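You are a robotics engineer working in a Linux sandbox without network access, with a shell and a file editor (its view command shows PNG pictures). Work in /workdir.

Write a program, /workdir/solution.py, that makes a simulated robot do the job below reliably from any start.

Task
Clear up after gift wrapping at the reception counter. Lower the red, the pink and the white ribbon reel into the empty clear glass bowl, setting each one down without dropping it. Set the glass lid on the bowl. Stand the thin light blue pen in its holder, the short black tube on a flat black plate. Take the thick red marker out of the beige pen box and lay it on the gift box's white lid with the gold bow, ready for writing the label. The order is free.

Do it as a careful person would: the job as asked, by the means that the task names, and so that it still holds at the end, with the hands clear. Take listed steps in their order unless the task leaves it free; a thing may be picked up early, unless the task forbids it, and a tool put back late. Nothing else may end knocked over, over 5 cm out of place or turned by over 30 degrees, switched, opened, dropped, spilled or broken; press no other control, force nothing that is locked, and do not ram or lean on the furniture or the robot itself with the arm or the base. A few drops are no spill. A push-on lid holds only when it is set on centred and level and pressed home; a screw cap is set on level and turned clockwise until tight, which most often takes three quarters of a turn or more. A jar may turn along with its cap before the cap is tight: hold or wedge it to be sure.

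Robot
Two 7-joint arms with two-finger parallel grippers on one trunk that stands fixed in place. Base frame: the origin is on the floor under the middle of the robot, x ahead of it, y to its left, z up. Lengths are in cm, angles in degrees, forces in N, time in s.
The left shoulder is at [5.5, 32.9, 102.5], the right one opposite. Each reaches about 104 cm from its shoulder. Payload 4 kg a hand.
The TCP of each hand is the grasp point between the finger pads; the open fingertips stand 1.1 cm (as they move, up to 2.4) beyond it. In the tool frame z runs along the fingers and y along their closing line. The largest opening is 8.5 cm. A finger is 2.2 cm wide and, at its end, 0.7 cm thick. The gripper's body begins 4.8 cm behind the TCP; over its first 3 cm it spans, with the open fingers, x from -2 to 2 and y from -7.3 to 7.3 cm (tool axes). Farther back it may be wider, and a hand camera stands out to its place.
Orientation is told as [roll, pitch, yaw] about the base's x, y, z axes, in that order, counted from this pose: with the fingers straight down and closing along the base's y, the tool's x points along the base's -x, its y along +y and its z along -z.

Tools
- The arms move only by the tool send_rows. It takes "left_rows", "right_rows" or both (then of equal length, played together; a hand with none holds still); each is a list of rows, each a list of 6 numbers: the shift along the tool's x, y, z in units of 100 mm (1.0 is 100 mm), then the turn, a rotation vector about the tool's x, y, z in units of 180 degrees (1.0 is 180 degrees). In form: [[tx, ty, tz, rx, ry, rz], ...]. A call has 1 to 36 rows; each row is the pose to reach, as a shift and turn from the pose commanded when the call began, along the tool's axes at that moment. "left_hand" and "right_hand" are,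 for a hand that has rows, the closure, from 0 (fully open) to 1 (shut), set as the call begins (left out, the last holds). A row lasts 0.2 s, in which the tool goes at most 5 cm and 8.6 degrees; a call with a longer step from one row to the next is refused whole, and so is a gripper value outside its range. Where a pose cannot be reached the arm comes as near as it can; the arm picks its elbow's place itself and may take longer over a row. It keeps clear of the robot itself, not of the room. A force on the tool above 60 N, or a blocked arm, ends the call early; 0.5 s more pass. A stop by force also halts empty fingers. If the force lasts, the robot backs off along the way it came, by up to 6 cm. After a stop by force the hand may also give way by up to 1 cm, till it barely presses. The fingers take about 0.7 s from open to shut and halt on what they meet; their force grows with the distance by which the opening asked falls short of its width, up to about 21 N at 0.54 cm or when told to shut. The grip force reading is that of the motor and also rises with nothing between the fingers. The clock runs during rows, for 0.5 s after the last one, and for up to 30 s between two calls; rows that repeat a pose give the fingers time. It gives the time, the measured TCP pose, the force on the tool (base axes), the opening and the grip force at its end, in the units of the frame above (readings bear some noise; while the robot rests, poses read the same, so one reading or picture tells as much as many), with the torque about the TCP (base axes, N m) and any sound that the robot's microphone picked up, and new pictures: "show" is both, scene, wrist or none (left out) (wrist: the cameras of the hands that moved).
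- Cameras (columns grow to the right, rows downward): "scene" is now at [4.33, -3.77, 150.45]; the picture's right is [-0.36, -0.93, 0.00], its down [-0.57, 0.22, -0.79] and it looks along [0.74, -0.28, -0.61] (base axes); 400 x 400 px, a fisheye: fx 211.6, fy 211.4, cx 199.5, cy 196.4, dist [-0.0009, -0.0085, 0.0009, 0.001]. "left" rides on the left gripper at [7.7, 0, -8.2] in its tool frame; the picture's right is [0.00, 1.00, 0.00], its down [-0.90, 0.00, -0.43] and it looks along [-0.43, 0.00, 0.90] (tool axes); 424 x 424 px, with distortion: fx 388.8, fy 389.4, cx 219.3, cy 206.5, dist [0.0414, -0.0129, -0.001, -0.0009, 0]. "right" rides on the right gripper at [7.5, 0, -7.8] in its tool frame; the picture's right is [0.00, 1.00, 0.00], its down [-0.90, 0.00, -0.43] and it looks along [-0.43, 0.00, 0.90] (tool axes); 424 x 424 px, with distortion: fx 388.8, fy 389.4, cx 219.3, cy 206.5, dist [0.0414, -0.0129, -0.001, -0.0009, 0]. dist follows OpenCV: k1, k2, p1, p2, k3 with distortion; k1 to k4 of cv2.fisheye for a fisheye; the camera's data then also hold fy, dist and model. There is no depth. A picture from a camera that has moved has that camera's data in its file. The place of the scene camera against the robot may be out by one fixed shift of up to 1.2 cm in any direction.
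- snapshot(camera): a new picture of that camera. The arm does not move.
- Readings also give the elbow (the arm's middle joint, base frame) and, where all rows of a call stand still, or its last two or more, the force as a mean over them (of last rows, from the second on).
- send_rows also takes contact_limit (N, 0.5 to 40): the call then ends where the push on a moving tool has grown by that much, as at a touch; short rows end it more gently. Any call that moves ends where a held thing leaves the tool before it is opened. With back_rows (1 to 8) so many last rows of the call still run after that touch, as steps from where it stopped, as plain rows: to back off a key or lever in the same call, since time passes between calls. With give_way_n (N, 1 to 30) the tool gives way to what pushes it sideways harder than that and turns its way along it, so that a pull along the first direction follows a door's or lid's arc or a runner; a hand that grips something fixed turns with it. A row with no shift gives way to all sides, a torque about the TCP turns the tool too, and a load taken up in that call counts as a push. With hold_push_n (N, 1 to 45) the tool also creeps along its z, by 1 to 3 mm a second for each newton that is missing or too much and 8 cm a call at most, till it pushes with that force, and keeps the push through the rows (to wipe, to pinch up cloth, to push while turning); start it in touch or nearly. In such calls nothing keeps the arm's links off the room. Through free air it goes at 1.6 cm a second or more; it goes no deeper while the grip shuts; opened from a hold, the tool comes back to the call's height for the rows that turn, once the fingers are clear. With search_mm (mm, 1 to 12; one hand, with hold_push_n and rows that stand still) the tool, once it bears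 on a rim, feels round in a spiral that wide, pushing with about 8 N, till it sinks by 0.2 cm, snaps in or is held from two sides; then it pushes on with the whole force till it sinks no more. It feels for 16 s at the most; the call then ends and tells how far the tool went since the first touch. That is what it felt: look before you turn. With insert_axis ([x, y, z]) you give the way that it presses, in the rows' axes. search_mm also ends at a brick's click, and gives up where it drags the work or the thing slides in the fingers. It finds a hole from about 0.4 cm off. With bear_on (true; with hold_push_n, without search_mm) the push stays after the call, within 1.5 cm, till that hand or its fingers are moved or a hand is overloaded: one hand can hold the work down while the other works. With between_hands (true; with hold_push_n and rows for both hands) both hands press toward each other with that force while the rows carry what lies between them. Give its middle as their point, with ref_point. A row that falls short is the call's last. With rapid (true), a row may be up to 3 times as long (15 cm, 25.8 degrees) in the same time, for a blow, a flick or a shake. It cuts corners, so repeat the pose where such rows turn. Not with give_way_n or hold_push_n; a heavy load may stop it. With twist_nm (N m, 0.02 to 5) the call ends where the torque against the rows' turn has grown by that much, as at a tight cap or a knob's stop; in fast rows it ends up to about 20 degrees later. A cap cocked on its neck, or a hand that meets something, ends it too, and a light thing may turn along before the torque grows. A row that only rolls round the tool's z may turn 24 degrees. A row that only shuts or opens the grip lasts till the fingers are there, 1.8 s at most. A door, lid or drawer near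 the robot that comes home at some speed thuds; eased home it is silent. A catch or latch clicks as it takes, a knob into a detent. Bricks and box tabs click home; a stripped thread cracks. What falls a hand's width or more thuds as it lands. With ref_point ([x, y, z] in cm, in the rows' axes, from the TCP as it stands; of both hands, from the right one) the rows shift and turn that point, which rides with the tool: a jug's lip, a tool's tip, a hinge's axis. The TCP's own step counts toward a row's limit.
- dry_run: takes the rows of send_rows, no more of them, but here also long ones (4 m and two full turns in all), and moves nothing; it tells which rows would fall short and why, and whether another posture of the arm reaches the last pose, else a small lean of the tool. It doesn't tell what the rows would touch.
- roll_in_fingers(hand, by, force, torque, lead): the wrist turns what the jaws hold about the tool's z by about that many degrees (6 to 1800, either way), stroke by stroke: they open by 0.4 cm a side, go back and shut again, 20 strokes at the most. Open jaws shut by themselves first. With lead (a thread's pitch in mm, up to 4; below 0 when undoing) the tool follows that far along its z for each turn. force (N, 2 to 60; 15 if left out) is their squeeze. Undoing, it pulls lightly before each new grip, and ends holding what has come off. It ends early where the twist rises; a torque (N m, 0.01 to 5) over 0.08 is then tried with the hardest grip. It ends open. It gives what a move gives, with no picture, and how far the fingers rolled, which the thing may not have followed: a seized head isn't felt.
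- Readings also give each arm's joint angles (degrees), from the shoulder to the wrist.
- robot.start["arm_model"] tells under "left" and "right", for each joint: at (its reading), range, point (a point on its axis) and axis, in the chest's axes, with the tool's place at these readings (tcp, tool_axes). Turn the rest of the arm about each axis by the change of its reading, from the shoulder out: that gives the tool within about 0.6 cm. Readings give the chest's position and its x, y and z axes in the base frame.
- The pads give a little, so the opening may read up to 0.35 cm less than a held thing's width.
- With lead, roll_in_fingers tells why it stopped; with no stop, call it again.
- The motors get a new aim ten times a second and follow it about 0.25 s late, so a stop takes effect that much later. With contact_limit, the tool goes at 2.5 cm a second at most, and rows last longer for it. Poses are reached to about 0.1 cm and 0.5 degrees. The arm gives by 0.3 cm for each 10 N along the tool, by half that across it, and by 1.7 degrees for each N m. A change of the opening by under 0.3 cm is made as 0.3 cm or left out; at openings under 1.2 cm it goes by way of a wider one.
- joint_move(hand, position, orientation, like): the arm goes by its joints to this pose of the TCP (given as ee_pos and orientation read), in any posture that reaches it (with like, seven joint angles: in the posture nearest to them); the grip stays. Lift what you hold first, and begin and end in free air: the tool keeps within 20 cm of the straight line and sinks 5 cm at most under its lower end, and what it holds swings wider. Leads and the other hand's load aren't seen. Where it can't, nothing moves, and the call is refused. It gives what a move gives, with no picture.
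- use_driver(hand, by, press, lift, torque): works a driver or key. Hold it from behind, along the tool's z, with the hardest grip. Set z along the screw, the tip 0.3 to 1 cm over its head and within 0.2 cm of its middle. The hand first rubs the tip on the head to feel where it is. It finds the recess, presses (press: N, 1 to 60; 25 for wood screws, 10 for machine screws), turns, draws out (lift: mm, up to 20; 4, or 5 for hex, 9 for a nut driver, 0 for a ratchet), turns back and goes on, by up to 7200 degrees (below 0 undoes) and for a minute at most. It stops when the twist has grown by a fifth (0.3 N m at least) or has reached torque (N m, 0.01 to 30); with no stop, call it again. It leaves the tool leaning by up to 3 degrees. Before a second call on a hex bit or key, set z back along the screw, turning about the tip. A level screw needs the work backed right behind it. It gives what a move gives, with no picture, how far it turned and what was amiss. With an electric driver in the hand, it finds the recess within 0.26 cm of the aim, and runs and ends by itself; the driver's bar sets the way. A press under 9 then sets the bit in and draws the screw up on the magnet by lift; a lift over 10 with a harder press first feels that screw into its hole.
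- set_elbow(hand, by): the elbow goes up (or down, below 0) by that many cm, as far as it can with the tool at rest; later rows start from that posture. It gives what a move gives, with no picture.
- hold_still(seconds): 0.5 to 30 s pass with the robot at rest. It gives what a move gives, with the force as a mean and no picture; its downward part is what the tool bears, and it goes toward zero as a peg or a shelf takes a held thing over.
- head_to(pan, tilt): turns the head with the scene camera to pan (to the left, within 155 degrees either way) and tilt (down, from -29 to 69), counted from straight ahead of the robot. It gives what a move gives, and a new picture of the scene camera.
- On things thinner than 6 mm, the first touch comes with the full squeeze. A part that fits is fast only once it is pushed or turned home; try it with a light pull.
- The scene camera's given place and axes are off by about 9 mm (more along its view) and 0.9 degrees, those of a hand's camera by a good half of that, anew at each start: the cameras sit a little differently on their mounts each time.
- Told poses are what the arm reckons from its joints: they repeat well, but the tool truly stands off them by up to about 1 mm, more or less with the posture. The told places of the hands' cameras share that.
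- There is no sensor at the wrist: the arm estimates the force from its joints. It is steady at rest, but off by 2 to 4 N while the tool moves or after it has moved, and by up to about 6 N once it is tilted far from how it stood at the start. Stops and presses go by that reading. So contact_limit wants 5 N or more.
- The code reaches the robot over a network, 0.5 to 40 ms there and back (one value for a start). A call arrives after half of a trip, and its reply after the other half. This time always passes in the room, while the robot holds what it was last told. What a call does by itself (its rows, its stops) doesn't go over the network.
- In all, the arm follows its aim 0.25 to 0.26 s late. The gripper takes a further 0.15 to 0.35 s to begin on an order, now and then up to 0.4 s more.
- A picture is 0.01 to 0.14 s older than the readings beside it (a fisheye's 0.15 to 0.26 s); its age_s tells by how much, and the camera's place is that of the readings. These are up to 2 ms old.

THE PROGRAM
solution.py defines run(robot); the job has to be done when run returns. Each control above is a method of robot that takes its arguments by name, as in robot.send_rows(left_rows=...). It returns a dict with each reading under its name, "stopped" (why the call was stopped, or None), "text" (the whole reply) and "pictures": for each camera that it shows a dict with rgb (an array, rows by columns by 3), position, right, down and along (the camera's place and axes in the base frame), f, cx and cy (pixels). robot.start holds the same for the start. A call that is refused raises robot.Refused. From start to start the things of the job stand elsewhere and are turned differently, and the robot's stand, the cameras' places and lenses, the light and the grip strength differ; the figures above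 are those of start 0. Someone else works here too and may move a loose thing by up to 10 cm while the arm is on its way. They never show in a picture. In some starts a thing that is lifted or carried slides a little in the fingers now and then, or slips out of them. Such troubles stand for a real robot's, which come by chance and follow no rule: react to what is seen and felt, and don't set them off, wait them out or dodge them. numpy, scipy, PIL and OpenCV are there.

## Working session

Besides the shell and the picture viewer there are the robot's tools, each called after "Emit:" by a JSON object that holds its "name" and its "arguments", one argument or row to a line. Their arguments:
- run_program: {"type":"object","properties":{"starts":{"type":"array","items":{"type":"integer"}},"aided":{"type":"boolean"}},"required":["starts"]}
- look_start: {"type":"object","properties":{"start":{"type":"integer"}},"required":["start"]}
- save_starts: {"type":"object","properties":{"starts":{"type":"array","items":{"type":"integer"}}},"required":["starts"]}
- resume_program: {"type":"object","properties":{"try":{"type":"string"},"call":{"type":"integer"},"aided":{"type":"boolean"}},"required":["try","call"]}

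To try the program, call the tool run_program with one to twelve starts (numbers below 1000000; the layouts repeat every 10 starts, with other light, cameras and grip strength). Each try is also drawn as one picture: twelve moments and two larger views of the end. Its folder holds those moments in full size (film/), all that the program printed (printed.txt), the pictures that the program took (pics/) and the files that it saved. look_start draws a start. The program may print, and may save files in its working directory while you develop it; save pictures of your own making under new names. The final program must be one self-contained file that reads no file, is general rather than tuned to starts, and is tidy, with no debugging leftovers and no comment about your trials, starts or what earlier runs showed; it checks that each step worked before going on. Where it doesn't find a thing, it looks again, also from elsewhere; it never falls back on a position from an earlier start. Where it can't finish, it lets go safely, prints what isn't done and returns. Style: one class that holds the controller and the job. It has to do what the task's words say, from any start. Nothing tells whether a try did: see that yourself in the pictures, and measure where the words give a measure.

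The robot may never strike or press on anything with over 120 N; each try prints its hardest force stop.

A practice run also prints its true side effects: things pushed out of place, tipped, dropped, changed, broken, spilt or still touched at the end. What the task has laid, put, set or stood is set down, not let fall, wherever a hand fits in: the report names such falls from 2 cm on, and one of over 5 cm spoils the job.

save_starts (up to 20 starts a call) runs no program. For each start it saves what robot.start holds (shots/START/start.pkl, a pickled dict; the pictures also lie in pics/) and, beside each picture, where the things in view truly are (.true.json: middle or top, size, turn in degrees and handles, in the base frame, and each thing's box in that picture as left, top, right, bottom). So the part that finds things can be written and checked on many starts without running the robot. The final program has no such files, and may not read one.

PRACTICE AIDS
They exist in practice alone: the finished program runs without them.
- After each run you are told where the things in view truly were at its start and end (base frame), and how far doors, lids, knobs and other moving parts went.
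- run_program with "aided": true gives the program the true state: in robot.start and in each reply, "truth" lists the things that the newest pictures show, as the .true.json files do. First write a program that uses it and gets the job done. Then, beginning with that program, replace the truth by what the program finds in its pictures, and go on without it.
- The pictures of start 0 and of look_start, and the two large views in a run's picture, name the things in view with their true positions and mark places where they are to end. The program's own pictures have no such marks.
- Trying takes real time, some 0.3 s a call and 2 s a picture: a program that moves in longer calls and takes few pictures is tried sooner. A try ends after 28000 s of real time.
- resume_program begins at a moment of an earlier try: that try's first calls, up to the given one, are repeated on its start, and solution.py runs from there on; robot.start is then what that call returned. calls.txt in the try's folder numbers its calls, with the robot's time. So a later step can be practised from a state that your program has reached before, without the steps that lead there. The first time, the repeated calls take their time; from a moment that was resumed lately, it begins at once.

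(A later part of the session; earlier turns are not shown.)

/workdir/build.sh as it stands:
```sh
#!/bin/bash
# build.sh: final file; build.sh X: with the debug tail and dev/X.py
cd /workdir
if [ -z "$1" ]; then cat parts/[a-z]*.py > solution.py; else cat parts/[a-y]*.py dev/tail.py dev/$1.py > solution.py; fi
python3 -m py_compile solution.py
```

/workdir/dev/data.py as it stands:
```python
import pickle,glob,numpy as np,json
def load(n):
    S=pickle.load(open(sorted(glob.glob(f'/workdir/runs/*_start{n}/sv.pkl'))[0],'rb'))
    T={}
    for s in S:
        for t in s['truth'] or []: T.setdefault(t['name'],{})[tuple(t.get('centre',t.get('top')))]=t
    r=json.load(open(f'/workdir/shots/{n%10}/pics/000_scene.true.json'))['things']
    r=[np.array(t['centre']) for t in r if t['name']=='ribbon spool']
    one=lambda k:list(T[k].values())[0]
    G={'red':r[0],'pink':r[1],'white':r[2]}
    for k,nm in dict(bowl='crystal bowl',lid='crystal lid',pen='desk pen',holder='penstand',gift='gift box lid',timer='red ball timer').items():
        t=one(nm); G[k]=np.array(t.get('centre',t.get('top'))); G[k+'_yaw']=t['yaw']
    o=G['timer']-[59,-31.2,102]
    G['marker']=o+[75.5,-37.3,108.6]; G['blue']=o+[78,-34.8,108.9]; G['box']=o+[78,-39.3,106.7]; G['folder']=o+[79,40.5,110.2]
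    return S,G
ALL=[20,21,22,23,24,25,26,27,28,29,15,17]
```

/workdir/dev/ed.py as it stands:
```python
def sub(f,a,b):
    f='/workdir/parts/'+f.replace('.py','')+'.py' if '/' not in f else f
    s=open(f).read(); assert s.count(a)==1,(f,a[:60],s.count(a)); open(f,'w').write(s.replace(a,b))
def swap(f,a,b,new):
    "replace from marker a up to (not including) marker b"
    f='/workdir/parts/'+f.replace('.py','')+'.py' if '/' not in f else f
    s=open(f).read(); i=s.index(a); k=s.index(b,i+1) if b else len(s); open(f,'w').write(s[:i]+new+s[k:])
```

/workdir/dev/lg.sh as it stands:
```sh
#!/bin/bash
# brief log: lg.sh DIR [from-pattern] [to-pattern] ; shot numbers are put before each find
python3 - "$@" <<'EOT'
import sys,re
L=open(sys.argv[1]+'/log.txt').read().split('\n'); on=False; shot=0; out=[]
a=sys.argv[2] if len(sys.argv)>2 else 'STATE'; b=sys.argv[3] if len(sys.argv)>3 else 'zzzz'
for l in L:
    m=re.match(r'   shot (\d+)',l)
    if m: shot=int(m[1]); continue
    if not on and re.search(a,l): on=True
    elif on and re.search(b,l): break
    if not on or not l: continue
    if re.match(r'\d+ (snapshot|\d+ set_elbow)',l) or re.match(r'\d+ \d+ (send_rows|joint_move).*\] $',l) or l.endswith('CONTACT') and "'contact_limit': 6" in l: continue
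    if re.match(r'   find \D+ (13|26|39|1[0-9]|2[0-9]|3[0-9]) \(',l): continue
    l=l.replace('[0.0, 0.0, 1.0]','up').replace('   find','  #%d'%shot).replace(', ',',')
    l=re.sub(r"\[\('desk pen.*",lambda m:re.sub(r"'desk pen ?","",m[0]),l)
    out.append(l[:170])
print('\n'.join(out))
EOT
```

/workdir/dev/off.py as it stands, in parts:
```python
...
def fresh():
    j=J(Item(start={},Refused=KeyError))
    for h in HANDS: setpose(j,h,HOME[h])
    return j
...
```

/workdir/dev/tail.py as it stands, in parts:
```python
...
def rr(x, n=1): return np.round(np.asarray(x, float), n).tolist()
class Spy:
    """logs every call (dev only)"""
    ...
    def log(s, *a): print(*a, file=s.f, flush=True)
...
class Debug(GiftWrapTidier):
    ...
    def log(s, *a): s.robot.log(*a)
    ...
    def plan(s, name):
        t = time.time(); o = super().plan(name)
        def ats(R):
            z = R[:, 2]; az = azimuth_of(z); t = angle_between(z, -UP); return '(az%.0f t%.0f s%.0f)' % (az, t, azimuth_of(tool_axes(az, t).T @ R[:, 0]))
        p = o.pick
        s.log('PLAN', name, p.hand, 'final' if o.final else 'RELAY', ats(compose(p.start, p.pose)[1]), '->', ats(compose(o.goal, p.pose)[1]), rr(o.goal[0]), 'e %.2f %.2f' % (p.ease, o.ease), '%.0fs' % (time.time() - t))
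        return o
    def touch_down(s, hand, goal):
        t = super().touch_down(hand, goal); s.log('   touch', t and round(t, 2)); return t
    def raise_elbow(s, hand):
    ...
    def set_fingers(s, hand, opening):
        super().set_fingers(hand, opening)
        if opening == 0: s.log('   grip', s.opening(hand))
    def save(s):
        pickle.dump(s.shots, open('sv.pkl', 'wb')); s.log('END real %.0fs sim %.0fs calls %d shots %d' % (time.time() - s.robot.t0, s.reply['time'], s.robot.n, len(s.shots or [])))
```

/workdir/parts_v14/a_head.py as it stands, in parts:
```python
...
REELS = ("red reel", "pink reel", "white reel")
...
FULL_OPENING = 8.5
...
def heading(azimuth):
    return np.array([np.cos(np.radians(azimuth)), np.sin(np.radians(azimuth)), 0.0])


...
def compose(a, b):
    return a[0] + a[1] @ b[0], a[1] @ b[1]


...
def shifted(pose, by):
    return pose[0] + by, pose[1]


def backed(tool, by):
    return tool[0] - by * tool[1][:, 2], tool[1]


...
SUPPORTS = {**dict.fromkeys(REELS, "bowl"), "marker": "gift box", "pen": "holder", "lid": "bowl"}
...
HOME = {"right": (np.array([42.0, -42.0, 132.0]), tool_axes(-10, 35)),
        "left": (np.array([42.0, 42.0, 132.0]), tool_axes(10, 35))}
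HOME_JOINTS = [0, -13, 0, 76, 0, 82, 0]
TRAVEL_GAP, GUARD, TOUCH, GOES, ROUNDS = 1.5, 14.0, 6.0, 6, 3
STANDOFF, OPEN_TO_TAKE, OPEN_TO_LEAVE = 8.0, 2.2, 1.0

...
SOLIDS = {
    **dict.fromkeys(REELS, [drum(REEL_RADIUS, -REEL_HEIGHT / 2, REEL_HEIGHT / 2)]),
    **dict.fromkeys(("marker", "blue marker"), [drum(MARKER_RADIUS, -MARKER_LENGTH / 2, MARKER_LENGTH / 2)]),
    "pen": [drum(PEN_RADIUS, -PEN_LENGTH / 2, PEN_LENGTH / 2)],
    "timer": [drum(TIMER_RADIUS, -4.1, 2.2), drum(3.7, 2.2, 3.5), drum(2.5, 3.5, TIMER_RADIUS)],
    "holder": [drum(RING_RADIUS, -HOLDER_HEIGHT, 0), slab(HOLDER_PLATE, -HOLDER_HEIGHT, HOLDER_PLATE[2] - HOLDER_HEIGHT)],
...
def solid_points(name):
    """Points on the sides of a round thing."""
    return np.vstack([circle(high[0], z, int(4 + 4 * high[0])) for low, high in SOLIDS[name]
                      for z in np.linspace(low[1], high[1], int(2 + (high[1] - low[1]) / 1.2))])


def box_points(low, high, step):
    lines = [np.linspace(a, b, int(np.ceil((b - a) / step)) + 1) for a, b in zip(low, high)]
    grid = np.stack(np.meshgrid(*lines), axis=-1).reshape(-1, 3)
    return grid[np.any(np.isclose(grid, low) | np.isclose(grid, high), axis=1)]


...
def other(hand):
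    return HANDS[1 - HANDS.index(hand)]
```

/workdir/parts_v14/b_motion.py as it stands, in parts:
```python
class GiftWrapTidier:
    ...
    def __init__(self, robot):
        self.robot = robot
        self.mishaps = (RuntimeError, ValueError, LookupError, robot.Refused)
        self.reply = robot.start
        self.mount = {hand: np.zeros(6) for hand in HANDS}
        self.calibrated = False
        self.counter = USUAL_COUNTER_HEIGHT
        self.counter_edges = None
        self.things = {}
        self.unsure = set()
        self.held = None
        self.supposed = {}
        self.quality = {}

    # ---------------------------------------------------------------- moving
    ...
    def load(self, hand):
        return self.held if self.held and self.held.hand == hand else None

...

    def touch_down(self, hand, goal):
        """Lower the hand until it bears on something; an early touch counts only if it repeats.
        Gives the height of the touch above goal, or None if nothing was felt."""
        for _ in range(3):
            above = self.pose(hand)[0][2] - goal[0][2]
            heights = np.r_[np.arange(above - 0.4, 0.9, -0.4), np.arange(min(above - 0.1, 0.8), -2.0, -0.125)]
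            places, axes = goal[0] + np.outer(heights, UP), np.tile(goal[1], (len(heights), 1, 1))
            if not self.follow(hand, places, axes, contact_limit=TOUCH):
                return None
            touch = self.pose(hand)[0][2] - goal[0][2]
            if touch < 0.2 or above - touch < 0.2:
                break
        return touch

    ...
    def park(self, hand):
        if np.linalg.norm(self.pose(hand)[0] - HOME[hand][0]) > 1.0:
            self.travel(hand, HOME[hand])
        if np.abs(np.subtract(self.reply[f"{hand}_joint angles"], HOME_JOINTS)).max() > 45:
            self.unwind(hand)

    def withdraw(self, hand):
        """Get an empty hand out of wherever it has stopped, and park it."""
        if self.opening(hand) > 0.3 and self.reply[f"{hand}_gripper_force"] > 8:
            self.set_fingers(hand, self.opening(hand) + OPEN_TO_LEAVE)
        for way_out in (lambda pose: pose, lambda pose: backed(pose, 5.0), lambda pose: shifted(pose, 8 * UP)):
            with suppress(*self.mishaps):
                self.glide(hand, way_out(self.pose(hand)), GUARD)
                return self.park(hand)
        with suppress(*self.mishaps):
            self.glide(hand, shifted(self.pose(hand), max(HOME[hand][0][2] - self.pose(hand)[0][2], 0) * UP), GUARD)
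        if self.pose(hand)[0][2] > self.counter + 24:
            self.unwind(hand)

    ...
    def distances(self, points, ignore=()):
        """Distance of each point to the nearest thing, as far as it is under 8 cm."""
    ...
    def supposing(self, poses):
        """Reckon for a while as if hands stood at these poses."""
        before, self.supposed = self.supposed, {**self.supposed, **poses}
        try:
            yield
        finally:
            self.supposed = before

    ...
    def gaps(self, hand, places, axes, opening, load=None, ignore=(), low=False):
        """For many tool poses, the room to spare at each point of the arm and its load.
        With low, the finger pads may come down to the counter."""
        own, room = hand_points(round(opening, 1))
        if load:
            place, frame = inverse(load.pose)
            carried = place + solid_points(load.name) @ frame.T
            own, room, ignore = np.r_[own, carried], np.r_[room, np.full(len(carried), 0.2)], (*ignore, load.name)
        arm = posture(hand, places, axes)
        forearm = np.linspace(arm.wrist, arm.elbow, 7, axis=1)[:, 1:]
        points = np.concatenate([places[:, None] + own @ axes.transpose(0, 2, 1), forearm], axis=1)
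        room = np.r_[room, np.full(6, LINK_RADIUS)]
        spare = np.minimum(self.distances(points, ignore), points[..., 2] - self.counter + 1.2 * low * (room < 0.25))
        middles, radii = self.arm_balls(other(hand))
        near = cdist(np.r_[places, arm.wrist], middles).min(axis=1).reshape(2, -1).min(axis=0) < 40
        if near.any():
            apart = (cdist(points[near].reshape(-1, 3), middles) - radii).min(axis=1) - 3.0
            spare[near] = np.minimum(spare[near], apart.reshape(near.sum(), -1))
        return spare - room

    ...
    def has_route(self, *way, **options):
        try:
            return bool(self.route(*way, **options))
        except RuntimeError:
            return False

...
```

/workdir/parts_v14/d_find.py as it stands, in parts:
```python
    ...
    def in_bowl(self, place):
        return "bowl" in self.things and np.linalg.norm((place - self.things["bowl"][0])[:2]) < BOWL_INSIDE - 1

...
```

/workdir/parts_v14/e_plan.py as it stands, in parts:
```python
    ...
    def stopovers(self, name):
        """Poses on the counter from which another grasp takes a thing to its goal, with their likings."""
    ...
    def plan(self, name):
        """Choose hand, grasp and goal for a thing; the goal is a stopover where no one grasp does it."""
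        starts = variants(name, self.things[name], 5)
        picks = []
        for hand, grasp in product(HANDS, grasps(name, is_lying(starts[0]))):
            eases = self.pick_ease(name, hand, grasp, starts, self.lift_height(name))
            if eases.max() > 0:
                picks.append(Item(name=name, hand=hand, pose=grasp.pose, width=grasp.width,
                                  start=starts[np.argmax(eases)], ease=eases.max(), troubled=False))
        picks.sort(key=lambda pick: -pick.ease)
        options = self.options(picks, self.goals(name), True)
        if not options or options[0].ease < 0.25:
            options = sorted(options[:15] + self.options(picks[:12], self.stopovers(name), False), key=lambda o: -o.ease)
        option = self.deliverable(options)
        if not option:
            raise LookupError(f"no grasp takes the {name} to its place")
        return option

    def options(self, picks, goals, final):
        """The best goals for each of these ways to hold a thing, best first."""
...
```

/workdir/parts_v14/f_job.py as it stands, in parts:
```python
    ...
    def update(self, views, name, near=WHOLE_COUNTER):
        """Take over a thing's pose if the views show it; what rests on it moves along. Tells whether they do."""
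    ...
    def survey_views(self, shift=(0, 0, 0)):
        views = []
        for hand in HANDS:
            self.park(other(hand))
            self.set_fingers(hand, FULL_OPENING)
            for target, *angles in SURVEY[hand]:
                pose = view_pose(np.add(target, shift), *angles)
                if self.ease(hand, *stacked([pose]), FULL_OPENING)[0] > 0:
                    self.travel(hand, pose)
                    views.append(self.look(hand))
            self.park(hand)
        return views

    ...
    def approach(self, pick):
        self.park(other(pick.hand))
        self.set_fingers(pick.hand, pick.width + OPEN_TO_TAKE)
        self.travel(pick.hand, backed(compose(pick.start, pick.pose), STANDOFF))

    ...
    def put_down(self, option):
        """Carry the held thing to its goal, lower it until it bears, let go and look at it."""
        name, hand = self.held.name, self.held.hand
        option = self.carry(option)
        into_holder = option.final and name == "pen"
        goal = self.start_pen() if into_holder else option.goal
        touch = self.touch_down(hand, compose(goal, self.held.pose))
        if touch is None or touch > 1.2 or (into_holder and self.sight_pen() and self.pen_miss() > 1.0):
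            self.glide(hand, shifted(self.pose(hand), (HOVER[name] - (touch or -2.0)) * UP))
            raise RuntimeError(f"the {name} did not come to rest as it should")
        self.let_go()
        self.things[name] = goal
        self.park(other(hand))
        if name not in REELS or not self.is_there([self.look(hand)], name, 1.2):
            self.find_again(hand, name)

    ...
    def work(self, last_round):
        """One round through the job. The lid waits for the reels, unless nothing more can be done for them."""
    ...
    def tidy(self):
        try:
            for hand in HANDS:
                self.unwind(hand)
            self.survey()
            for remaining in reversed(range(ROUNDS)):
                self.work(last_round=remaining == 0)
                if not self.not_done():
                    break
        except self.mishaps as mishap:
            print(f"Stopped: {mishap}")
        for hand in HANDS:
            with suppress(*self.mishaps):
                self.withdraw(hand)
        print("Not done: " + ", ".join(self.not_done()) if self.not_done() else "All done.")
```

```bash
cd /workdir/dev && python3 - <<'EOF'
from ed import *
sub('b_motion','''    def touch_down(self, hand, goal):
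        """Lower the hand until it bears on something; an early touch counts only if it repeats.
        Gives the height of the touch above goal, or None if nothing was felt."""''','''    def touch_down(self, hand, goal, beyond=2.0):
        """Lower the hand until it bears on something, at most this far beyond goal; an early touch counts
        only if it repeats. Gives the height of the touch above goal, or None if nothing was felt."""''')
sub('b_motion','np.arange(min(above - 0.1, 0.8), -2.0, -0.125)','np.arange(min(above - 0.1, 0.8), -beyond, -0.125)')
sub('b_motion','''    def withdraw(self, hand):''','''    def loosen(self, hand):
        """Park a free arm whose shoulder has wound itself up toward the end of its range."""
        if np.abs(self.reply[f"{hand}_joint angles"][:3]).max() > 135:
            self.park(hand)

    def withdraw(self, hand):''')
sub('b_motion','''        spare = np.minimum(self.distances(points, ignore), points''','''        spare = np.minimum(self.distances(points, ignore) + self.leeway, points''')
sub('b_motion','''        self.supposed = {}
''','''        self.supposed = {}
        self.leeway = 0.0
''')
sub('f_job','''        self.set_fingers(hand, FULL_OPENING)
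        views = []
        for pose in self.viewpoints''','''        self.set_fingers(hand, FULL_OPENING)
        self.loosen(hand)
        views = []
        for pose in self.viewpoints''')
sub('f_job','''        self.park(other(pick.hand))
        self.set_fingers(pick.hand''','''        self.park(other(pick.hand))
        self.loosen(pick.hand)
        self.set_fingers(pick.hand''')
sub('f_job','''        touch = self.touch_down(hand, compose(goal, self.held.pose))
        if touch is None or''','''        touch = self.touch_down(hand, compose(goal, self.held.pose), 0.8 if onto_bow else 2.0)
        if touch is None and onto_bow and self.held.troubled:
            touch = 0.0  # The box has been seen twice, so the marker gives way in the fingers.
        if touch is None or''')
sub('f_job','''        into_holder = option.final and name == "pen"
''','''        into_holder, onto_bow = option.final and name == "pen", option.final and name == "marker"
''')
sub('/workdir/dev/tail.py','''    def touch_down(s, hand, goal):
        t = super().touch_down(hand, goal);''','''    def touch_down(s, hand, goal, *a):
        t = super().touch_down(hand, goal, *a);''')
EOF
cat > mc.py <<'EOF'
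from off import *
from p1 import ats
import os
runs=sorted(glob.glob('/workdir/runs/01[34]*/state_32.pkl'))
def state(f):
    j=fresh(); vars(j).update(pickle.load(open(f,'rb'))); return j
def pts(name,pose):
    if name in('gift box','holder','pen box'):
        P=np.vstack([box_points(lo,hi,1.0) for lo,hi in SOLIDS[name] if len(lo)==3])
    else: P=solid_points(name)
    return pose[0]+P@pose[1].T
def move(j,name,rng):
    riders=j.riders(name)
    for _ in range(200):
        d=heading(rng.uniform(0,360))*rng.uniform(4,10); pose=shifted(j.things[name],d); P=pts(name,pose)
        edge=-(P[:,:2]@j.counter_edges[:,:2].T+j.counter_edges[:,2]).max()
        if j.distances(P,(name,*riders)).min()>1.0 and edge>(-3 if name in('lid','bowl','gift box','holder') else -1) and not (name!='bowl' and j.in_bowl(pose[0])):
            for r in (name,*riders): j.things[r]=shifted(j.things[r],d)
            return d
def do(j,name,log):
    for k in range(4):
        for lee in LEE:
            j.leeway=lee
            try:
                with j.supposing(HOME): o=j.plan(name)
                break
            except (RuntimeError,LookupError) as e: o=None
        if o is None: log.append(name+' FAIL'); return False
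        # can the hand get there?
        with j.supposing(HOME): ok=j.has_route(o.pick.hand,HOME[o.pick.hand],backed(compose(o.pick.start,o.pick.pose),STANDOFF),o.pick.width+OPEN_TO_TAKE)
        log.append('%s%s%s %.2f%s'%(name[:3],'' if o.final else '*',o.pick.hand[0].upper(),o.ease,(' lee%.1f'%lee if lee else '')+('' if ok else ' NOROUTE')))
        j.things[name]=o.goal; j.leeway=0
        if o.final: return True
    log.append(name+' LOOP'); return False
LEE=(0,0.3,0.6)
if __name__=='__main__':
    for seed in range(int(sys.argv[1]),int(sys.argv[2])):
        rng=np.random.default_rng(seed); f=runs[seed%len(runs)]; j=state(f); order=[*REELS,'marker','pen','lid']
        step=order[rng.integers(6)]; what=step if rng.random()<0.6 and step!='marker' else SUPPORTS[step]; log=[]; good=True; t=time.time()
        for name in order:
            if name==step:
                d=move(j,what,rng); log.append('[%s %s]'%(what,None if d is None else np.round(j.things[what][0][:2],1)))
            good&=do(j,name,log)
        print(seed,f.split('/')[-2][-2:],'ok' if good else 'BAD',' '.join(log),'%.0fs'%(time.time()-t),flush=True)
EOF
export OMP_NUM_THREADS=1 OPENBLAS_NUM_THREADS=1; (timeout 560 python3 mc.py 0 60 > /tmp/mc0.txt 2>&1 &) ; timeout 560 python3 mc.py 60 120 > /tmp/mc1.txt 2>&1; sleep 5; cat /tmp/mc0.txt /tmp/mc1.txt | wc -l;  cat /tmp/mc0.txt /tmp/mc1.txt | grep -E "BAD|lee|NOROUTE|Error| 0\.0"
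```

```text
45
63 38 BAD redR 0.59 pinR 0.57 [bowl [ 75.9 -13.1]] whi*L 0.21 whi*L 0.21 whi*L 0.21 whi*L 0.21 white reel LOOP marR 0.86 pen*L 1.35 penR 1.30 lidR 1.47 47s
```

```bash
cat /tmp/mc0.txt /tmp/mc1.txt | sed 's/ ok / /' | cut -c1-170
```

```text
0 31 redR 0.59 pinR 0.57 whiR 0.54 marR 0.77 penL 1.37 [lid [63.9  6.2]] lidR 1.47 21s
1 34 redR 0.42 pinR 0.48 [bowl None] whi*L 0.13 whiR 0.45 marR 0.71 penL 0.45 lidR 1.47 23s
2 35 redR 1.00 pin*R 0.24 pinR 0.92 whi*L 0.84 whiR 1.25 marR 0.82 penL 1.36 [lid [68.6  7.1]] lidR 1.47 42s
3 38 redR 0.59 pinR 0.57 whi*L 0.59 whiR 0.51 marR 0.86 [pen [61.2  2.8]] penL 0.68 lidR 1.47 23s
4 40 redR 1.00 pinR 0.92 whiR 0.57 marR 0.71 [pen [53.1 -8.8]] penL 1.37 lidR 1.47 18s
5 42 redR 0.59 pinR 0.57 whiR 0.54 marR 0.78 [holder [ 80.4 -24.1]] penL 0.44 lidR 1.47 17s
6 43 redR 0.59 pinR 0.57 [white reel [67.2 -1. ]] whi*L 0.50 whiR 0.51 marR 0.84 penL 0.78 lidR 1.47 24s
7 44 redR 0.42 pinR 0.48 whi*L 0.11 whiR 0.45 marR 0.78 penL 0.41 [bowl [ 68.2 -12.2]] lidR 1.47 19s
8 46 redR 1.00 pinR 0.92 whiR 1.25 marR 0.75 [holder [ 71.5 -24.6]] penL 1.37 lidR 1.47 28s
9 47 redR 1.04 pinR 0.95 [white reel [58.9 11.7]] whiR 0.95 marR 0.73 penL 1.01 lidR 1.47 25s
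10 48 redR 0.59 pinR 0.57 whi*L 0.59 whiR 0.51 marR 0.67 [pen [64.3  4.1]] pen*L 1.36 penR 1.29 lidR 1.47 33s
11 49 [red reel [53.9 -0.2]] redR 0.61 pinR 0.57 whi*L 1.01 whiR 1.07 marR 0.73 penL 1.38 lidR 1.47 24s
12 31 redR 0.59 pinR 0.57 whiR 0.54 [gift box None] marR 0.77 penL 1.37 lidR 1.47 19s
13 34 redR 0.42 pinR 0.48 whi*L 0.13 whiR 0.45 marR 0.71 penL 0.45 [bowl [ 71.1 -12.5]] lidR 1.47 16s
14 35 [red reel [ 54.  -17.3]] redR 1.00 pin*R 0.24 pinR 0.92 whi*L 0.84 whiR 1.25 marR 0.82 penL 1.36 lidR 1.47 50s
15 38 redR 0.59 pinR 0.57 whi*L 0.59 whiR 0.51 marR 0.86 pen*L 1.35 penR 1.29 [bowl [69.5 -8. ]] lidR 1.47 27s
16 40 redR 1.00 pinR 0.92 whiR 0.57 [gift box None] marR 0.71 penL 1.37 lidR 1.47 25s
17 42 redR 0.59 pinR 0.57 whiR 0.54 marR 0.78 [pen [57.1 -7.1]] penL 1.36 lidR 1.47 20s
18 43 redR 0.59 pinR 0.57 whiR 0.54 marR 0.84 penL 0.78 [bowl [71.2 -7.2]] lidR 1.47 19s
19 44 redR 0.42 pinR 0.48 whi*L 0.11 whiR 0.45 [gift box None] marR 0.78 penL 0.41 lidR 1.47 19s
20 46 redR 1.00 pinR 0.92 whiR 1.25 marR 0.75 penL 1.34 [lid [69.2 11.4]] lidR 1.47 29s
21 47 redR 1.04 [bowl None] pinR 0.95 whiR 0.95 marR 0.73 penL 1.01 lidR 1.47 22s
60 31 redR 0.59 [pink reel [ 63.3 -22. ]] pinR 0.51 whiR 0.73 marR 0.77 penL 1.37 lidR 1.47 20s
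61 34 redR 0.42 pinR 0.48 [bowl None] whi*L 0.13 whiR 0.45 marR 0.71 penL 0.45 lidR 1.47 24s
62 35 redR 1.00 pin*R 0.24 pinR 0.92 [bowl [ 68.8 -15.2]] whi*L 0.84 whiR 1.25 marR 0.82 penL 1.36 lidR 1.47 41s
63 38 BAD redR 0.59 pinR 0.57 [bowl [ 75.9 -13.1]] whi*L 0.21 whi*L 0.21 whi*L 0.21 whi*L 0.21 white reel LOOP marR 0.86 pen*L 1.35 penR 1.30 lidR 1.47 47s
64 40 redR 1.00 pinR 0.92 whiR 0.57 [gift box None] marR 0.71 penL 1.37 lidR 1.47 22s
65 42 redR 0.59 [pink reel [ 68.1 -24.7]] pin*R 0.23 pinR 0.54 whiR 0.72 marR 0.78 penL 1.13 lidR 1.47 28s
66 43 redR 0.59 pinR 0.57 whiR 0.54 marR 0.84 penL 0.78 [bowl [ 66.5 -10.5]] lidR 1.47 22s
67 44 redR 0.42 pinR 0.48 whi*L 0.11 whiR 0.45 marR 0.78 [pen [57.1 -5.4]] penL 0.94 lidR 1.47 24s
68 46 redR 1.00 pinR 0.92 [bowl [ 69.3 -14.8]] whiR 1.14 marR 0.75 penL 1.34 lidR 1.47 21s
69 47 [red reel [ 56.9 -21.9]] redR 0.81 pinR 1.30 whiR 1.13 marR 0.73 penL 1.01 lidR 1.47 17s
70 48 redR 0.59 pinR 0.57 whi*L 0.59 whiR 0.51 [gift box None] marR 0.67 pen*L 1.36 penR 1.29 lidR 1.47 30s
71 49 redR 0.61 pinR 0.57 whi*L 1.01 whiR 1.07 marR 0.73 penL 1.38 [lid [68.   8.3]] lidR 1.47 25s
72 31 redR 0.59 pinR 0.57 whiR 0.54 marR 0.77 penL 1.37 [lid [65.8  8.4]] lidR 1.47 20s
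73 34 redR 0.42 pinR 0.48 whi*L 0.13 whiR 0.45 marR 0.71 [pen [61.9  5. ]] penL 0.81 lidR 1.47 17s
74 35 redR 1.00 [pink reel [ 69.5 -28.5]] pinR 0.89 whi*L 0.84 whiR 1.25 marR 0.82 penL 1.36 lidR 1.47 24s
75 38 redR 0.59 pinR 0.57 whi*L 0.59 whiR 0.51 [gift box None] marR 0.86 pen*L 1.35 penR 1.29 lidR 1.47 27s
76 40 redR 1.00 pinR 0.92 whiR 0.57 [gift box None] marR 0.71 penL 1.37 lidR 1.47 21s
77 42 [red reel [58.  -9.9]] redR 0.59 pinR 0.57 whiR 0.54 marR 0.78 penL 1.13 lidR 1.47 18s
78 43 redR 0.59 pinR 0.57 whiR 0.54 marR 0.84 [holder [ 80.5 -24.5]] penL 0.36 lidR 1.47 25s
79 44 [red reel [ 64.4 -16.7]] redR 0.39 pinR 0.48 whi*L 0.11 whiR 0.45 marR 0.78 penL 0.41 lidR 1.47 20s
80 46 redR 1.00 pinR 0.92 whiR 1.25 marR 0.75 penL 1.34 [lid [65.6  7.2]] lidR 1.47 21s
81 47 [red reel [ 54.3 -13.7]] redR 1.04 pinR 0.95 whiR 0.95 marR 0.73 penL 1.01 lidR 1.47 19s
82 48 redR 0.59 pinR 0.57 whi*L 0.59 whiR 0.51 marR 0.67 [holder [ 75.5 -26.9]] penL 0.90 lidR 1.47 21s
```

```bash
cd /workdir/dev && python3 - <<'EOF'
from ed import *
sub('e_plan','''            options = sorted(options[:15] + self.options(picks[:12], self.stopovers(name), False), key=lambda o: -o.ease)
''','''            options = options[:15] + self.options(picks[:12], self.stopovers(name), False)
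            options.sort(key=lambda option: -option.ease * (1.0 if option.final else 0.7))
''')
sub('f_job','''            for remaining in reversed(range(ROUNDS)):
                self.work(last_round=remaining == 0)
''','''            for self.leeway in LEEWAYS:
                self.work(last_round=self.leeway == LEEWAYS[-1])
''')
sub('a_head','''TRAVEL_GAP, GUARD, TOUCH, GOES, ROUNDS = 1.5, 14.0, 6.0, 6, 3
''','''TRAVEL_GAP, GUARD, TOUCH, GOES = 1.5, 14.0, 6.0, 6
# Each round through the job lets the hands come this much closer to things than the first.
LEEWAYS = (0.0, 0.25, 0.5)
''')
EOF
cat > drop.py <<'EOF'
class Dropper(Debug):
    """practice only: lets things go in the middle of their first carry"""
    def setup(s, names):
        s.rng = np.random.default_rng(int(abs(s.reply['left_ee_pos'][0] * 1000))); s.todo = {n: s.rng.choice([0, 1, 1, 2]) for n in names}
    def follow(s, hand, places, axes, **o):
        h = s.held
        if h and h.name in s.todo and not o:
            s.todo[h.name] -= 1
            if s.todo[h.name] < 0 or h.name == 'lid':
                del s.todo[h.name]; k = max(1, int(len(places) * s.rng.uniform(0.2, 1.0)))
                super().follow(hand, places[:k], axes[:k]); s.log('DROP', h.name, rr(s.things[h.name][0]))
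                s.robot.send_rows(**{f'{hand}_rows': [[0.0] * 6] * 3, f'{hand}_hand': float(1 - (h.width + 1.2) / 8.5)})
                s.set_fingers(hand, 0); s.log('STILL HELD')
                return super().follow(hand, places[k - 1:], axes[k - 1:])
        return super().follow(hand, places, axes, **o)
def run(robot):
    j = Dropper(Spy(robot)); j.setup(['red reel', 'white reel', 'marker', 'pen', 'lid'])
    try:
        j.tidy()
    except Exception:
        j.log(traceback.format_exc())
    j.save()
EOF
OMP_NUM_THREADS=1 python3 mc.py 63 64; cd .. && ./build.sh drop && echo built
```

```text
63 38 ok redR 0.59 pinR 0.57 [bowl [ 75.9 -13.1]] whi*L 0.21 whiR 0.19 marR 0.86 pen*L 1.35 penR 1.29 lidR 1.47 31s
built
```

Emit:
{"name": "run_program", "arguments": {
  "starts": [50,52,56,57],
  "aided": true
}}

```text
start 50: the program ran to its end; ended at 988 s after 424 calls; force stops 0; side effects: spool was dropped, not set down; picture: runs/015_start50/film.png
truly, at the start (base frame, cm): ribbon spool middle [54.5, -13.0, 101.3], turned -90.0 degrees; crystal bowl middle [67.0, -11.6, 103.8], turned -90.0 degrees; ribbon spool middle [56.0, -22.0, 101.3], turned -90.0 degrees; ribbon spool middle [70.9, 23.8, 101.3], turned 6.0 degrees; crystal lid middle [73.0, 9.0, 105.0], turned -90.0 degrees; desk pen middle [58.0, -4.8, 100.5], turned 0.0 degrees; penstand top [73.3, -26.2, 101.2], turned -134.0 degrees; marker pen middle [75.5, -37.3, 108.6], turned -90.0 degrees; gift box lid middle [63.5, -46.3, 105.7], turned -85.0 degrees; ball timer top middle [59.0, -31.2, 105.8], turned to 0.0 degrees (shut 0.0, open 330.0); red ball timer middle [59.0, -31.2, 102.0], turned -90.0 degrees; magazine middle [78.0, 40.5, 109.0], turned -15.0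 degrees; appointment folder middle [79.0, 40.5, 110.2], turned -16.0 degrees; magazine middle [79.0, 42.5, 108.3], turned -24.0 degrees; magazine middle [80.0, 44.5, 107.6], turned -15.0 degrees
truly, at the end (base frame, cm): ribbon spool middle [70.0, -14.0, 101.8], turned -135.0 degrees; crystal bowl middle [67.0, -11.7, 103.8], turned -90.0 degrees; ribbon spool middle [65.8, -11.5, 101.8], turned 20.0 degrees; ribbon spool middle [67.8, -5.8, 102.3], turned -20.0 degrees; crystal lid middle [66.7, -11.6, 112.5], turned -100.0 degrees; desk pen middle [73.2, -26.3, 110.0], turned -164.0 degrees; penstand top [73.3, -26.2, 101.2], turned -134.0 degrees; marker pen middle [63.7, -47.1, 109.7], turned 10.0 degrees; gift box lid middle [63.5, -47.4, 106.4], turned -85.0 degrees; ball timer top middle [58.9, -31.1, 105.8], turned to 0.0 degrees (shut 0.0, open 330.0); red ball timer middle [58.9, -31.1, 102.0], turned -89.0 degrees; chocolate gift box middle [63.5, -46.4, 102.5], turned -85.0 degrees; magazine middle [78.0, 40.5, 109.0], turned -15.0 degrees; appointment folder middle [79.0, 40.5, 110.2], turned -16.0 degrees; marker pen middle [78.0, -34.8, 108.9], turned -90.0 degrees; magazine middle [79.0, 42.5, 108.3], turned -24.0 degrees
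truly, parts that move: ball timer top turns from 0 (shut) to 330 (open) degrees: 0 at the start, 0 to 0 on the way, 0 at the end
red reel: the red reel slipped out of the fingers
white reel: the white reel slipped out of the fingers
marker: the marker slipped out of the fingers
pen: the pen slipped out of the fingers
All done.

start 52: the program ran to its end; ended at 1244 s after 531 calls; force stops 0; side effects: deskpen on the floor; crystal was pushed out of place; spool was dropped, not set down; marker was dropped, not set down; marker pen was let fall 14 cm into its place; picture: runs/015_start52/film.png
truly, at the start (base frame, cm): ribbon spool middle [57.7, -15.9, 101.3], turned 46.0 degrees; crystal bowl middle [72.0, -11.6, 103.8], turned -90.0 degrees; ribbon spool middle [61.0, -22.0, 101.3], turned -90.0 degrees; ribbon spool middle [60.1, 8.6, 101.3], turned -157.0 degrees; crystal lid middle [75.6, 9.6, 105.0], turned -173.0 degrees; desk pen middle [63.0, -4.8, 100.5], turned 0.0 degrees; penstand top [74.4, -26.2, 101.2], turned 71.0 degrees; marker pen middle [80.5, -37.3, 108.6], turned -90.0 degrees; gift box lid middle [68.5, -46.4, 105.7], turned -85.0 degrees; ball timer top middle [64.0, -31.2, 105.8], turned to 0.0 degrees (shut 0.0, open 330.0); red ball timer middle [64.0, -31.2, 102.0], turned -90.0 degrees
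truly, at the end (base frame, cm): ribbon spool middle [64.0, -6.5, 101.8], turned -157.0 degrees; crystal bowl middle [65.8, -7.5, 103.8], turned -102.0 degrees; ribbon spool middle [68.9, -9.6, 101.8], turned -98.0 degrees; ribbon spool middle [67.2, -2.7, 101.8], turned -88.0 degrees; crystal lid middle [65.9, -7.7, 112.5], turned -85.0 degrees; desk pen middle [30.2, -14.3, 0.5], turned 138.0 degrees; penstand top [74.4, -26.4, 101.2], turned 73.0 degrees; marker pen middle [72.8, -33.5, 100.9], turned -63.0 degrees; gift box lid middle [68.5, -46.3, 105.7], turned -85.0 degrees; ball timer top middle [64.0, -31.1, 105.8], turned to 0.0 degrees (shut 0.0, open 330.0); red ball timer middle [64.0, -31.1, 102.0], turned -90.0 degrees; chocolate gift box middle [68.5, -46.4, 102.5], turned -85.0 degrees
truly, parts that move: ball timer top turns from 0 (shut) to 330 (open) degrees: 0 at the start, 0 to 0 on the way, 0 at the end
red reel: the red reel slipped out of the fingers
white reel: the white reel did not come to rest as it should
white reel: there is no free way for the left hand
marker: the marker slipped out of the fingers
marker: no grasp takes the marker to its place
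pen: no grasp takes the pen to its place
lid: the lid did not come to rest as it should
lid: the lid did not come to rest as it should
marker: no grasp takes the marker to its place
pen: the pen is nowhere to be seen
marker: no grasp takes the marker to its place
pen: the pen is nowhere to be seen
Not done: marker, pen

start 56: the program ran to its end; ended at 857 s after 363 calls; force stops 0; side effects: none; picture: runs/015_start56/film.png
truly, at the start (base frame, cm): ribbon spool middle [52.7, -15.2, 101.3], turned 74.0 degrees; crystal bowl middle [67.0, -11.6, 103.8], turned -90.0 degrees; ribbon spool middle [56.0, -22.0, 101.3], turned -90.0 degrees; ribbon spool middle [53.0, -6.6, 101.3], turned 14.0 degrees; crystal lid middle [73.0, 9.0, 105.0], turned -90.0 degrees; desk pen middle [58.0, -4.8, 100.5], turned 0.0 degrees; penstand top [76.8, -26.4, 101.2], turned 105.0 degrees; gift box lid middle [63.5, -46.4, 105.7], turned -85.0 degrees; ball timer top middle [59.0, -31.2, 105.8], turned to 0.0 degrees (shut 0.0, open 330.0); red ball timer middle [59.0, -31.2, 102.0], turned -90.0 degrees; magazine middle [78.0, 40.5, 109.0], turned -15.0 degrees; appointment folder middle [79.0, 40.5, 110.2], turned -16.0 degrees; magazine middle [79.0, 42.5, 108.3], turned -24.0 degrees; magazine middle [80.0, 44.5, 107.6], turned -15.0 degrees
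truly, at the end (base frame, cm): ribbon spool middle [69.8, -14.6, 101.8], turned 53.0 degrees; crystal bowl middle [66.9, -12.0, 103.8], turned -89.0 degrees; ribbon spool middle [65.5, -12.2, 101.8], turned 16.0 degrees; ribbon spool middle [68.6, -8.9, 101.8], turned 74.0 degrees; crystal lid middle [66.8, -12.2, 112.5], turned -91.0 degrees; desk pen middle [77.6, -26.9, 109.9], turned -137.0 degrees; penstand top [76.8, -26.4, 101.2], turned 105.0 degrees; marker pen middle [63.2, -46.3, 108.9], turned 45.0 degrees; gift box lid middle [63.5, -46.4, 105.7], turned -85.0 degrees; ball timer top middle [59.0, -31.2, 105.8], turned to 0.0 degrees (shut 0.0, open 330.0); red ball timer middle [59.0, -31.2, 102.0], turned -90.0 degrees; chocolate gift box middle [63.5, -46.4, 102.5], turned -85.0 degrees; magazine middle [78.0, 40.5, 109.0], turned -15.0 degrees; appointment folder middle [79.0, 40.5, 110.2], turned -16.0 degrees; marker pen middle [78.0, -34.8, 108.9], turned -90.0 degrees; magazine middle [79.0, 42.5, 108.3], turned -24.0 degrees
truly, parts that move: ball timer top turns from 0 (shut) to 330 (open) degrees: 0 at the start, 0 to 0 on the way, 0 at the end
red reel: the red reel slipped out of the fingers
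marker: the marker slipped out of the fingers
pen: the pen slipped out of the fingers
lid: the lid slipped out of the fingers
All done.

start 57: the program ran to its end; ended at 6543 s after 2811 calls; force stops 0; side effects: deskpen on the floor; marker on the floor; crystal was pushed out of place; deskpen was dropped, not set down; marker was dropped, not set down; picture: runs/015_start57/film.png
truly, at the start (base frame, cm): ribbon spool middle [54.5, -18.0, 101.3], turned -90.0 degrees; crystal bowl middle [67.0, -16.6, 103.8], turned -90.0 degrees; ribbon spool middle [56.0, -27.0, 101.3], turned -90.0 degrees; ribbon spool middle [60.9, 21.0, 101.3], turned -34.0 degrees; crystal lid middle [73.0, 4.0, 105.0], turned -90.0 degrees; desk pen middle [58.0, -9.8, 100.5], turned 0.0 degrees; penstand top [73.8, -31.0, 101.2], turned 129.0 degrees; marker pen middle [75.5, -42.3, 108.6], turned -90.0 degrees; gift box lid middle [63.5, -51.4, 105.7], turned -85.0 degrees; ball timer top middle [59.0, -36.2, 105.8], turned to 0.0 degrees (shut 0.0, open 330.0); magazine middle [78.0, 35.5, 109.0], turned -15.0 degrees; red ball timer middle [59.0, -36.2, 102.0], turned -90.0 degrees; appointment folder middle [79.0, 35.5, 110.2], turned -16.0 degrees; magazine middle [79.0, 37.5, 108.3], turned -24.0 degrees; magazine middle [80.0, 39.5, 107.6], turned -15.0 degrees; magazine middle [81.0, 41.5, 106.9], turned -24.0 degrees
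truly, at the end (base frame, cm): ribbon spool middle [67.0, -23.5, 101.8], turned -120.0 degrees; crystal bowl middle [66.3, -22.4, 103.8], turned -84.0 degrees; ribbon spool middle [65.6, -17.4, 101.8], turned 26.0 degrees; ribbon spool middle [67.1, -22.5, 104.4], turned -47.0 degrees; crystal lid middle [66.2, -22.5, 112.5], turned -97.0 degrees; desk pen middle [28.0, -4.9, 0.5], turned -6.0 degrees; penstand top [74.0, -31.3, 101.2], turned 130.0 degrees; marker pen middle [-8.2, -38.7, 0.9], turned -161.0 degrees; gift box lid middle [63.5, -51.4, 105.7], turned -85.0 degrees; ball timer top middle [59.0, -36.2, 105.8], turned to 0.0 degrees (shut 0.0, open 330.0); red ball timer middle [59.0, -36.2, 102.0], turned -90.0 degrees; chocolate gift box middle [63.5, -51.4, 102.5], turned -85.0 degrees; marker pen middle [78.0, -39.8, 108.9], turned -90.0 degrees; magazine middle [78.0, 35.5, 109.0], turned -15.0 degrees; appointment folder middle [79.0, 35.5, 110.2], turned -16.0 degrees; magazine middle [79.0, 37.5, 108.3], turned -24.0 degrees
truly, parts that move: ball timer top turns from 0 (shut) to 330 (open) degrees: 0 at the start, 0 to 0 on the way, 0 at the end
white reel: the white reel slipped out of the fingers
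marker: the marker slipped out of the fingers
pen: the pen slipped out of the fingers
pen: the pen is nowhere to be seen
red reel: the red reel is nowhere to be seen
pen: the pen is nowhere to be seen
red reel: the red reel is nowhere to be seen
pen: the pen is nowhere to be seen
lid: the lid did not come to rest as it should
lid: the lid did not come to rest as it should
Not done: red reel, white reel, marker, pen
```

```bash
cd /workdir && dev/lg.sh runs/015_start52 | grep -v "elbow" | cut -c1-190 | head -120
```

```text
STATE 32
PLAN red reel right final (az-35 t25 s-0) -> (az-15 t25 s0) [75.5,-12.9,102.0] e 1.23 0.59 10s
  #13 red reel 1 ([57.7,-15.92,101.47],up) [1.0]
   grip 3.51
DROP red reel [65.3,-13.6,110.7]
MISHAP red reel RuntimeError: the red reel slipped out of the fingers ['put_down','carry','travel','glide','follow','set_fingers','set_fingers','note']
STATE 76
PLAN pink reel right final (az-20 t25 s0) -> (az-15 t25 s0) [75.5,-12.9,102.0] e 1.22 0.79 4s
  #27 pink reel 1 ([61.03,-22.04,101.47],up) [1.0]
   grip 3.44
  #28 bowl 1 ([71.92,-11.57,100.17],up) [0.46]
   touch 0.08
  #29 pink reel 1 ([75.53,-13.0,101.97],up) [1.0]
STATE 92
PLAN white reel right final (az0 t35 s0) -> (az75 t35 s-0) [73.5,-6.9,102.0] e 1.23 0.72 5s
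  #30 white reel 1 ([60.13,8.56,101.47],up) [1.0]
   grip 3.51
DROP white reel [60.1,8.5,103.1]
   grip 3.55
STILL HELD
  #31 bowl 1 ([74.06,-14.24,100.17],up) [0.25]
  #33 bowl 2 None [0.21]
  #33 red reel 2 None [0.5]
  #33 pink reel 2 None [0.5]
   EXTRA [('heard','thud,thud')]
   touch 1.6
MISHAP white reel RuntimeError: the white reel did not come to rest as it should ['put_down']
  #35 bowl 2 ([66.61,-4.56,100.17],up) [0.42]
  #35 red reel 2 ([64.97,-3.61,101.97],up) [1.07]
  #35 pink reel 2 ([69.75,-6.75,101.97],up) [1.03]
MISHAP white reel RuntimeError: there is no free way for the left hand ['support_has_moved','park','travel','route']
   EXTRA [('left hand out of reach,approached as far as the arm can','row 6 (row 6: joint 4 at its end (1 is at the shoulder); short by 0.4 cm and 0.0 degrees)')]
   touch 1.62
   touch 0.93
  #48 pen 13 None [0.0,0.0]
PLAN white reel right final (az40 t30 s-0) -> (az75 t30 s0) [68.2,0.3,102.0] e 1.15 0.77 3s
  #49 white reel 1 ([65.5,19.97,101.47],up) [1.0]
   grip 3.44
  #50 bowl 1 ([66.62,-4.49,100.17],up) [0.34]
   touch 0.05
  #51 white reel 1 ([68.22,0.39,101.97],up) [0.97]
STATE 193
PLAN marker right final (az20 t55 s-0) -> (az45 t35 s-180) [68.5,-46.5,109.1] e 0.74 0.80 1s
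  #52 marker 1 ([80.47,-37.3,108.67],up) [1.0,5.12]
   grip 1.81
DROP marker [67.9,-42.3,119.9]
   EXTRA [('heard','thud')]
MISHAP marker RuntimeError: the marker slipped out of the fingers ['put_down','carry','travel','glide','follow','set_fingers','set_fingers','note']
  #65 pen 13 None [0.0,0.0]
MISHAP marker LookupError: no grasp takes the marker to its place ['plan','plan']
STATE 240
MISHAP pen LookupError: no grasp takes the pen to its place ['plan','plan']
  #67 bowl 2 ([66.55,-4.51,100.17],up) [0.36]
  #67 red reel 2 ([64.9,-3.54,101.97],up) [0.99]
  #67 pink reel 2 ([69.68,-6.68,101.97],up) [1.06]
  #67 white reel 2 ([68.14,0.21,101.97],up) [0.94]
STATE 247
PLAN lid left final (az-70 t50 s0) -> (az0 t50 s0) [66.6,-4.5,107.7] e 1.30 1.47 21s
  #68 lid 1 ([75.55,9.72,100.17],up) [0.33]
   grip 3.04
DROP lid [75.6,9.6,101.6]
   grip 3.0
STILL HELD
  #69 bowl 1 ([65.72,-7.19,100.17],up) [0.36]
  #69 red reel 1 None [0.5]
  #69 pink reel 1 None [0.5]
  #69 white reel 1 None [0.5]
  #71 bowl 2 ([65.75,-7.44,100.17],up) [0.27]
  #71 red reel 2 ([64.14,-6.4,101.97],up) [0.75]
  #71 pink reel 2 ([68.92,-9.46,101.97],up) [0.92]
  #71 white reel 2 ([67.36,-2.58,101.97],up) [0.66]
  #72 bowl 1 ([65.72,-7.15,100.17],up) [0.33]
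   touch 1.6
MISHAP lid RuntimeError: the lid did not come to rest as it should ['put_down']
  #74 bowl 2 ([65.69,-7.43,100.17],up) [0.24]
  #74 red reel 2 ([64.03,-6.36,101.97],up) [0.75]
  #74 pink reel 2 ([68.86,-9.5,101.97],up) [0.95]
  #74 white reel 2 ([67.28,-2.62,101.97],up) [0.67]
  #75 bowl 1 ([65.69,-7.14,100.17],up) [0.35]
   touch 1.58
MISHAP lid RuntimeError: the lid did not come to rest as it should ['put_down']
289 697 send_rows {'left_rows': 13} [63.86,10.75,117.69] F [1.5,-0.5,-1.4] op 0.0 j [54.0,20.0,23.0,80.0,37.0,53.0,-65.0] stopped in row 13 (left hand): the held thing le
  #88 pen 13 None [0.0,0.0]
PLAN lid right final (az15 t30 s-0) -> (az0 t30 s0) [65.7,-7.7,107.7] e 1.30 1.47 2s
  #89 lid 1 ([65.2,11.07,100.17],up) [0.42]
   grip 3.04
  #90 bowl 1 ([65.71,-7.57,100.17],up) [0.32]
   touch 0.07
  #92 lid 2 ([65.85,-7.66,107.67],up) [0.25,0.29]
  #94 marker 2 ([72.77,-33.58,101.07],[-0.89,-0.46,0.0]) [6.0,31.13]
  #94 gift box 2 ([68.49,-46.39,105.47],up) [-0.99]
STATE 348
STATE 348
STATE 348
STATE 348
MISHAP marker LookupError: no grasp takes the marker to its place ['plan','plan']
STATE 351
  #107 pen 13 None [0.0,0.0]
  #114 pen 20 None [0.0,0.0]
  #127 pen 33 None [0.0,0.0]
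MISHAP pen LookupError: the pen is nowhere to be seen ['search']
STATE 432
  #129 marker 2 ([72.78,-33.59,101.07],[-0.89,-0.46,0.0]) [6.0,32.03]
  #129 gift box 2 ([68.53,-46.41,105.47],up) [-0.98]
STATE 437
STATE 437
STATE 437
STATE 437
MISHAP marker LookupError: no grasp takes the marker to its place ['plan','plan']
STATE 440
  #142 pen 13 None [0.0,0.0]
  #149 pen 20 None [0.0,0.0]
  #162 pen 33 None [0.0,0.0]
MISHAP pen LookupError: the pen is nowhere to be seen ['search']
STATE 522
  #164 marker 2 ([72.78,-33.59,101.07],[-0.89,-0.46,0.0]) [6.0,32.2]
  #164 gift box 2 ([68.52,-46.41,105.47],up) [-0.98]
END real 2140s sim 1244s calls 531 shots 165
```

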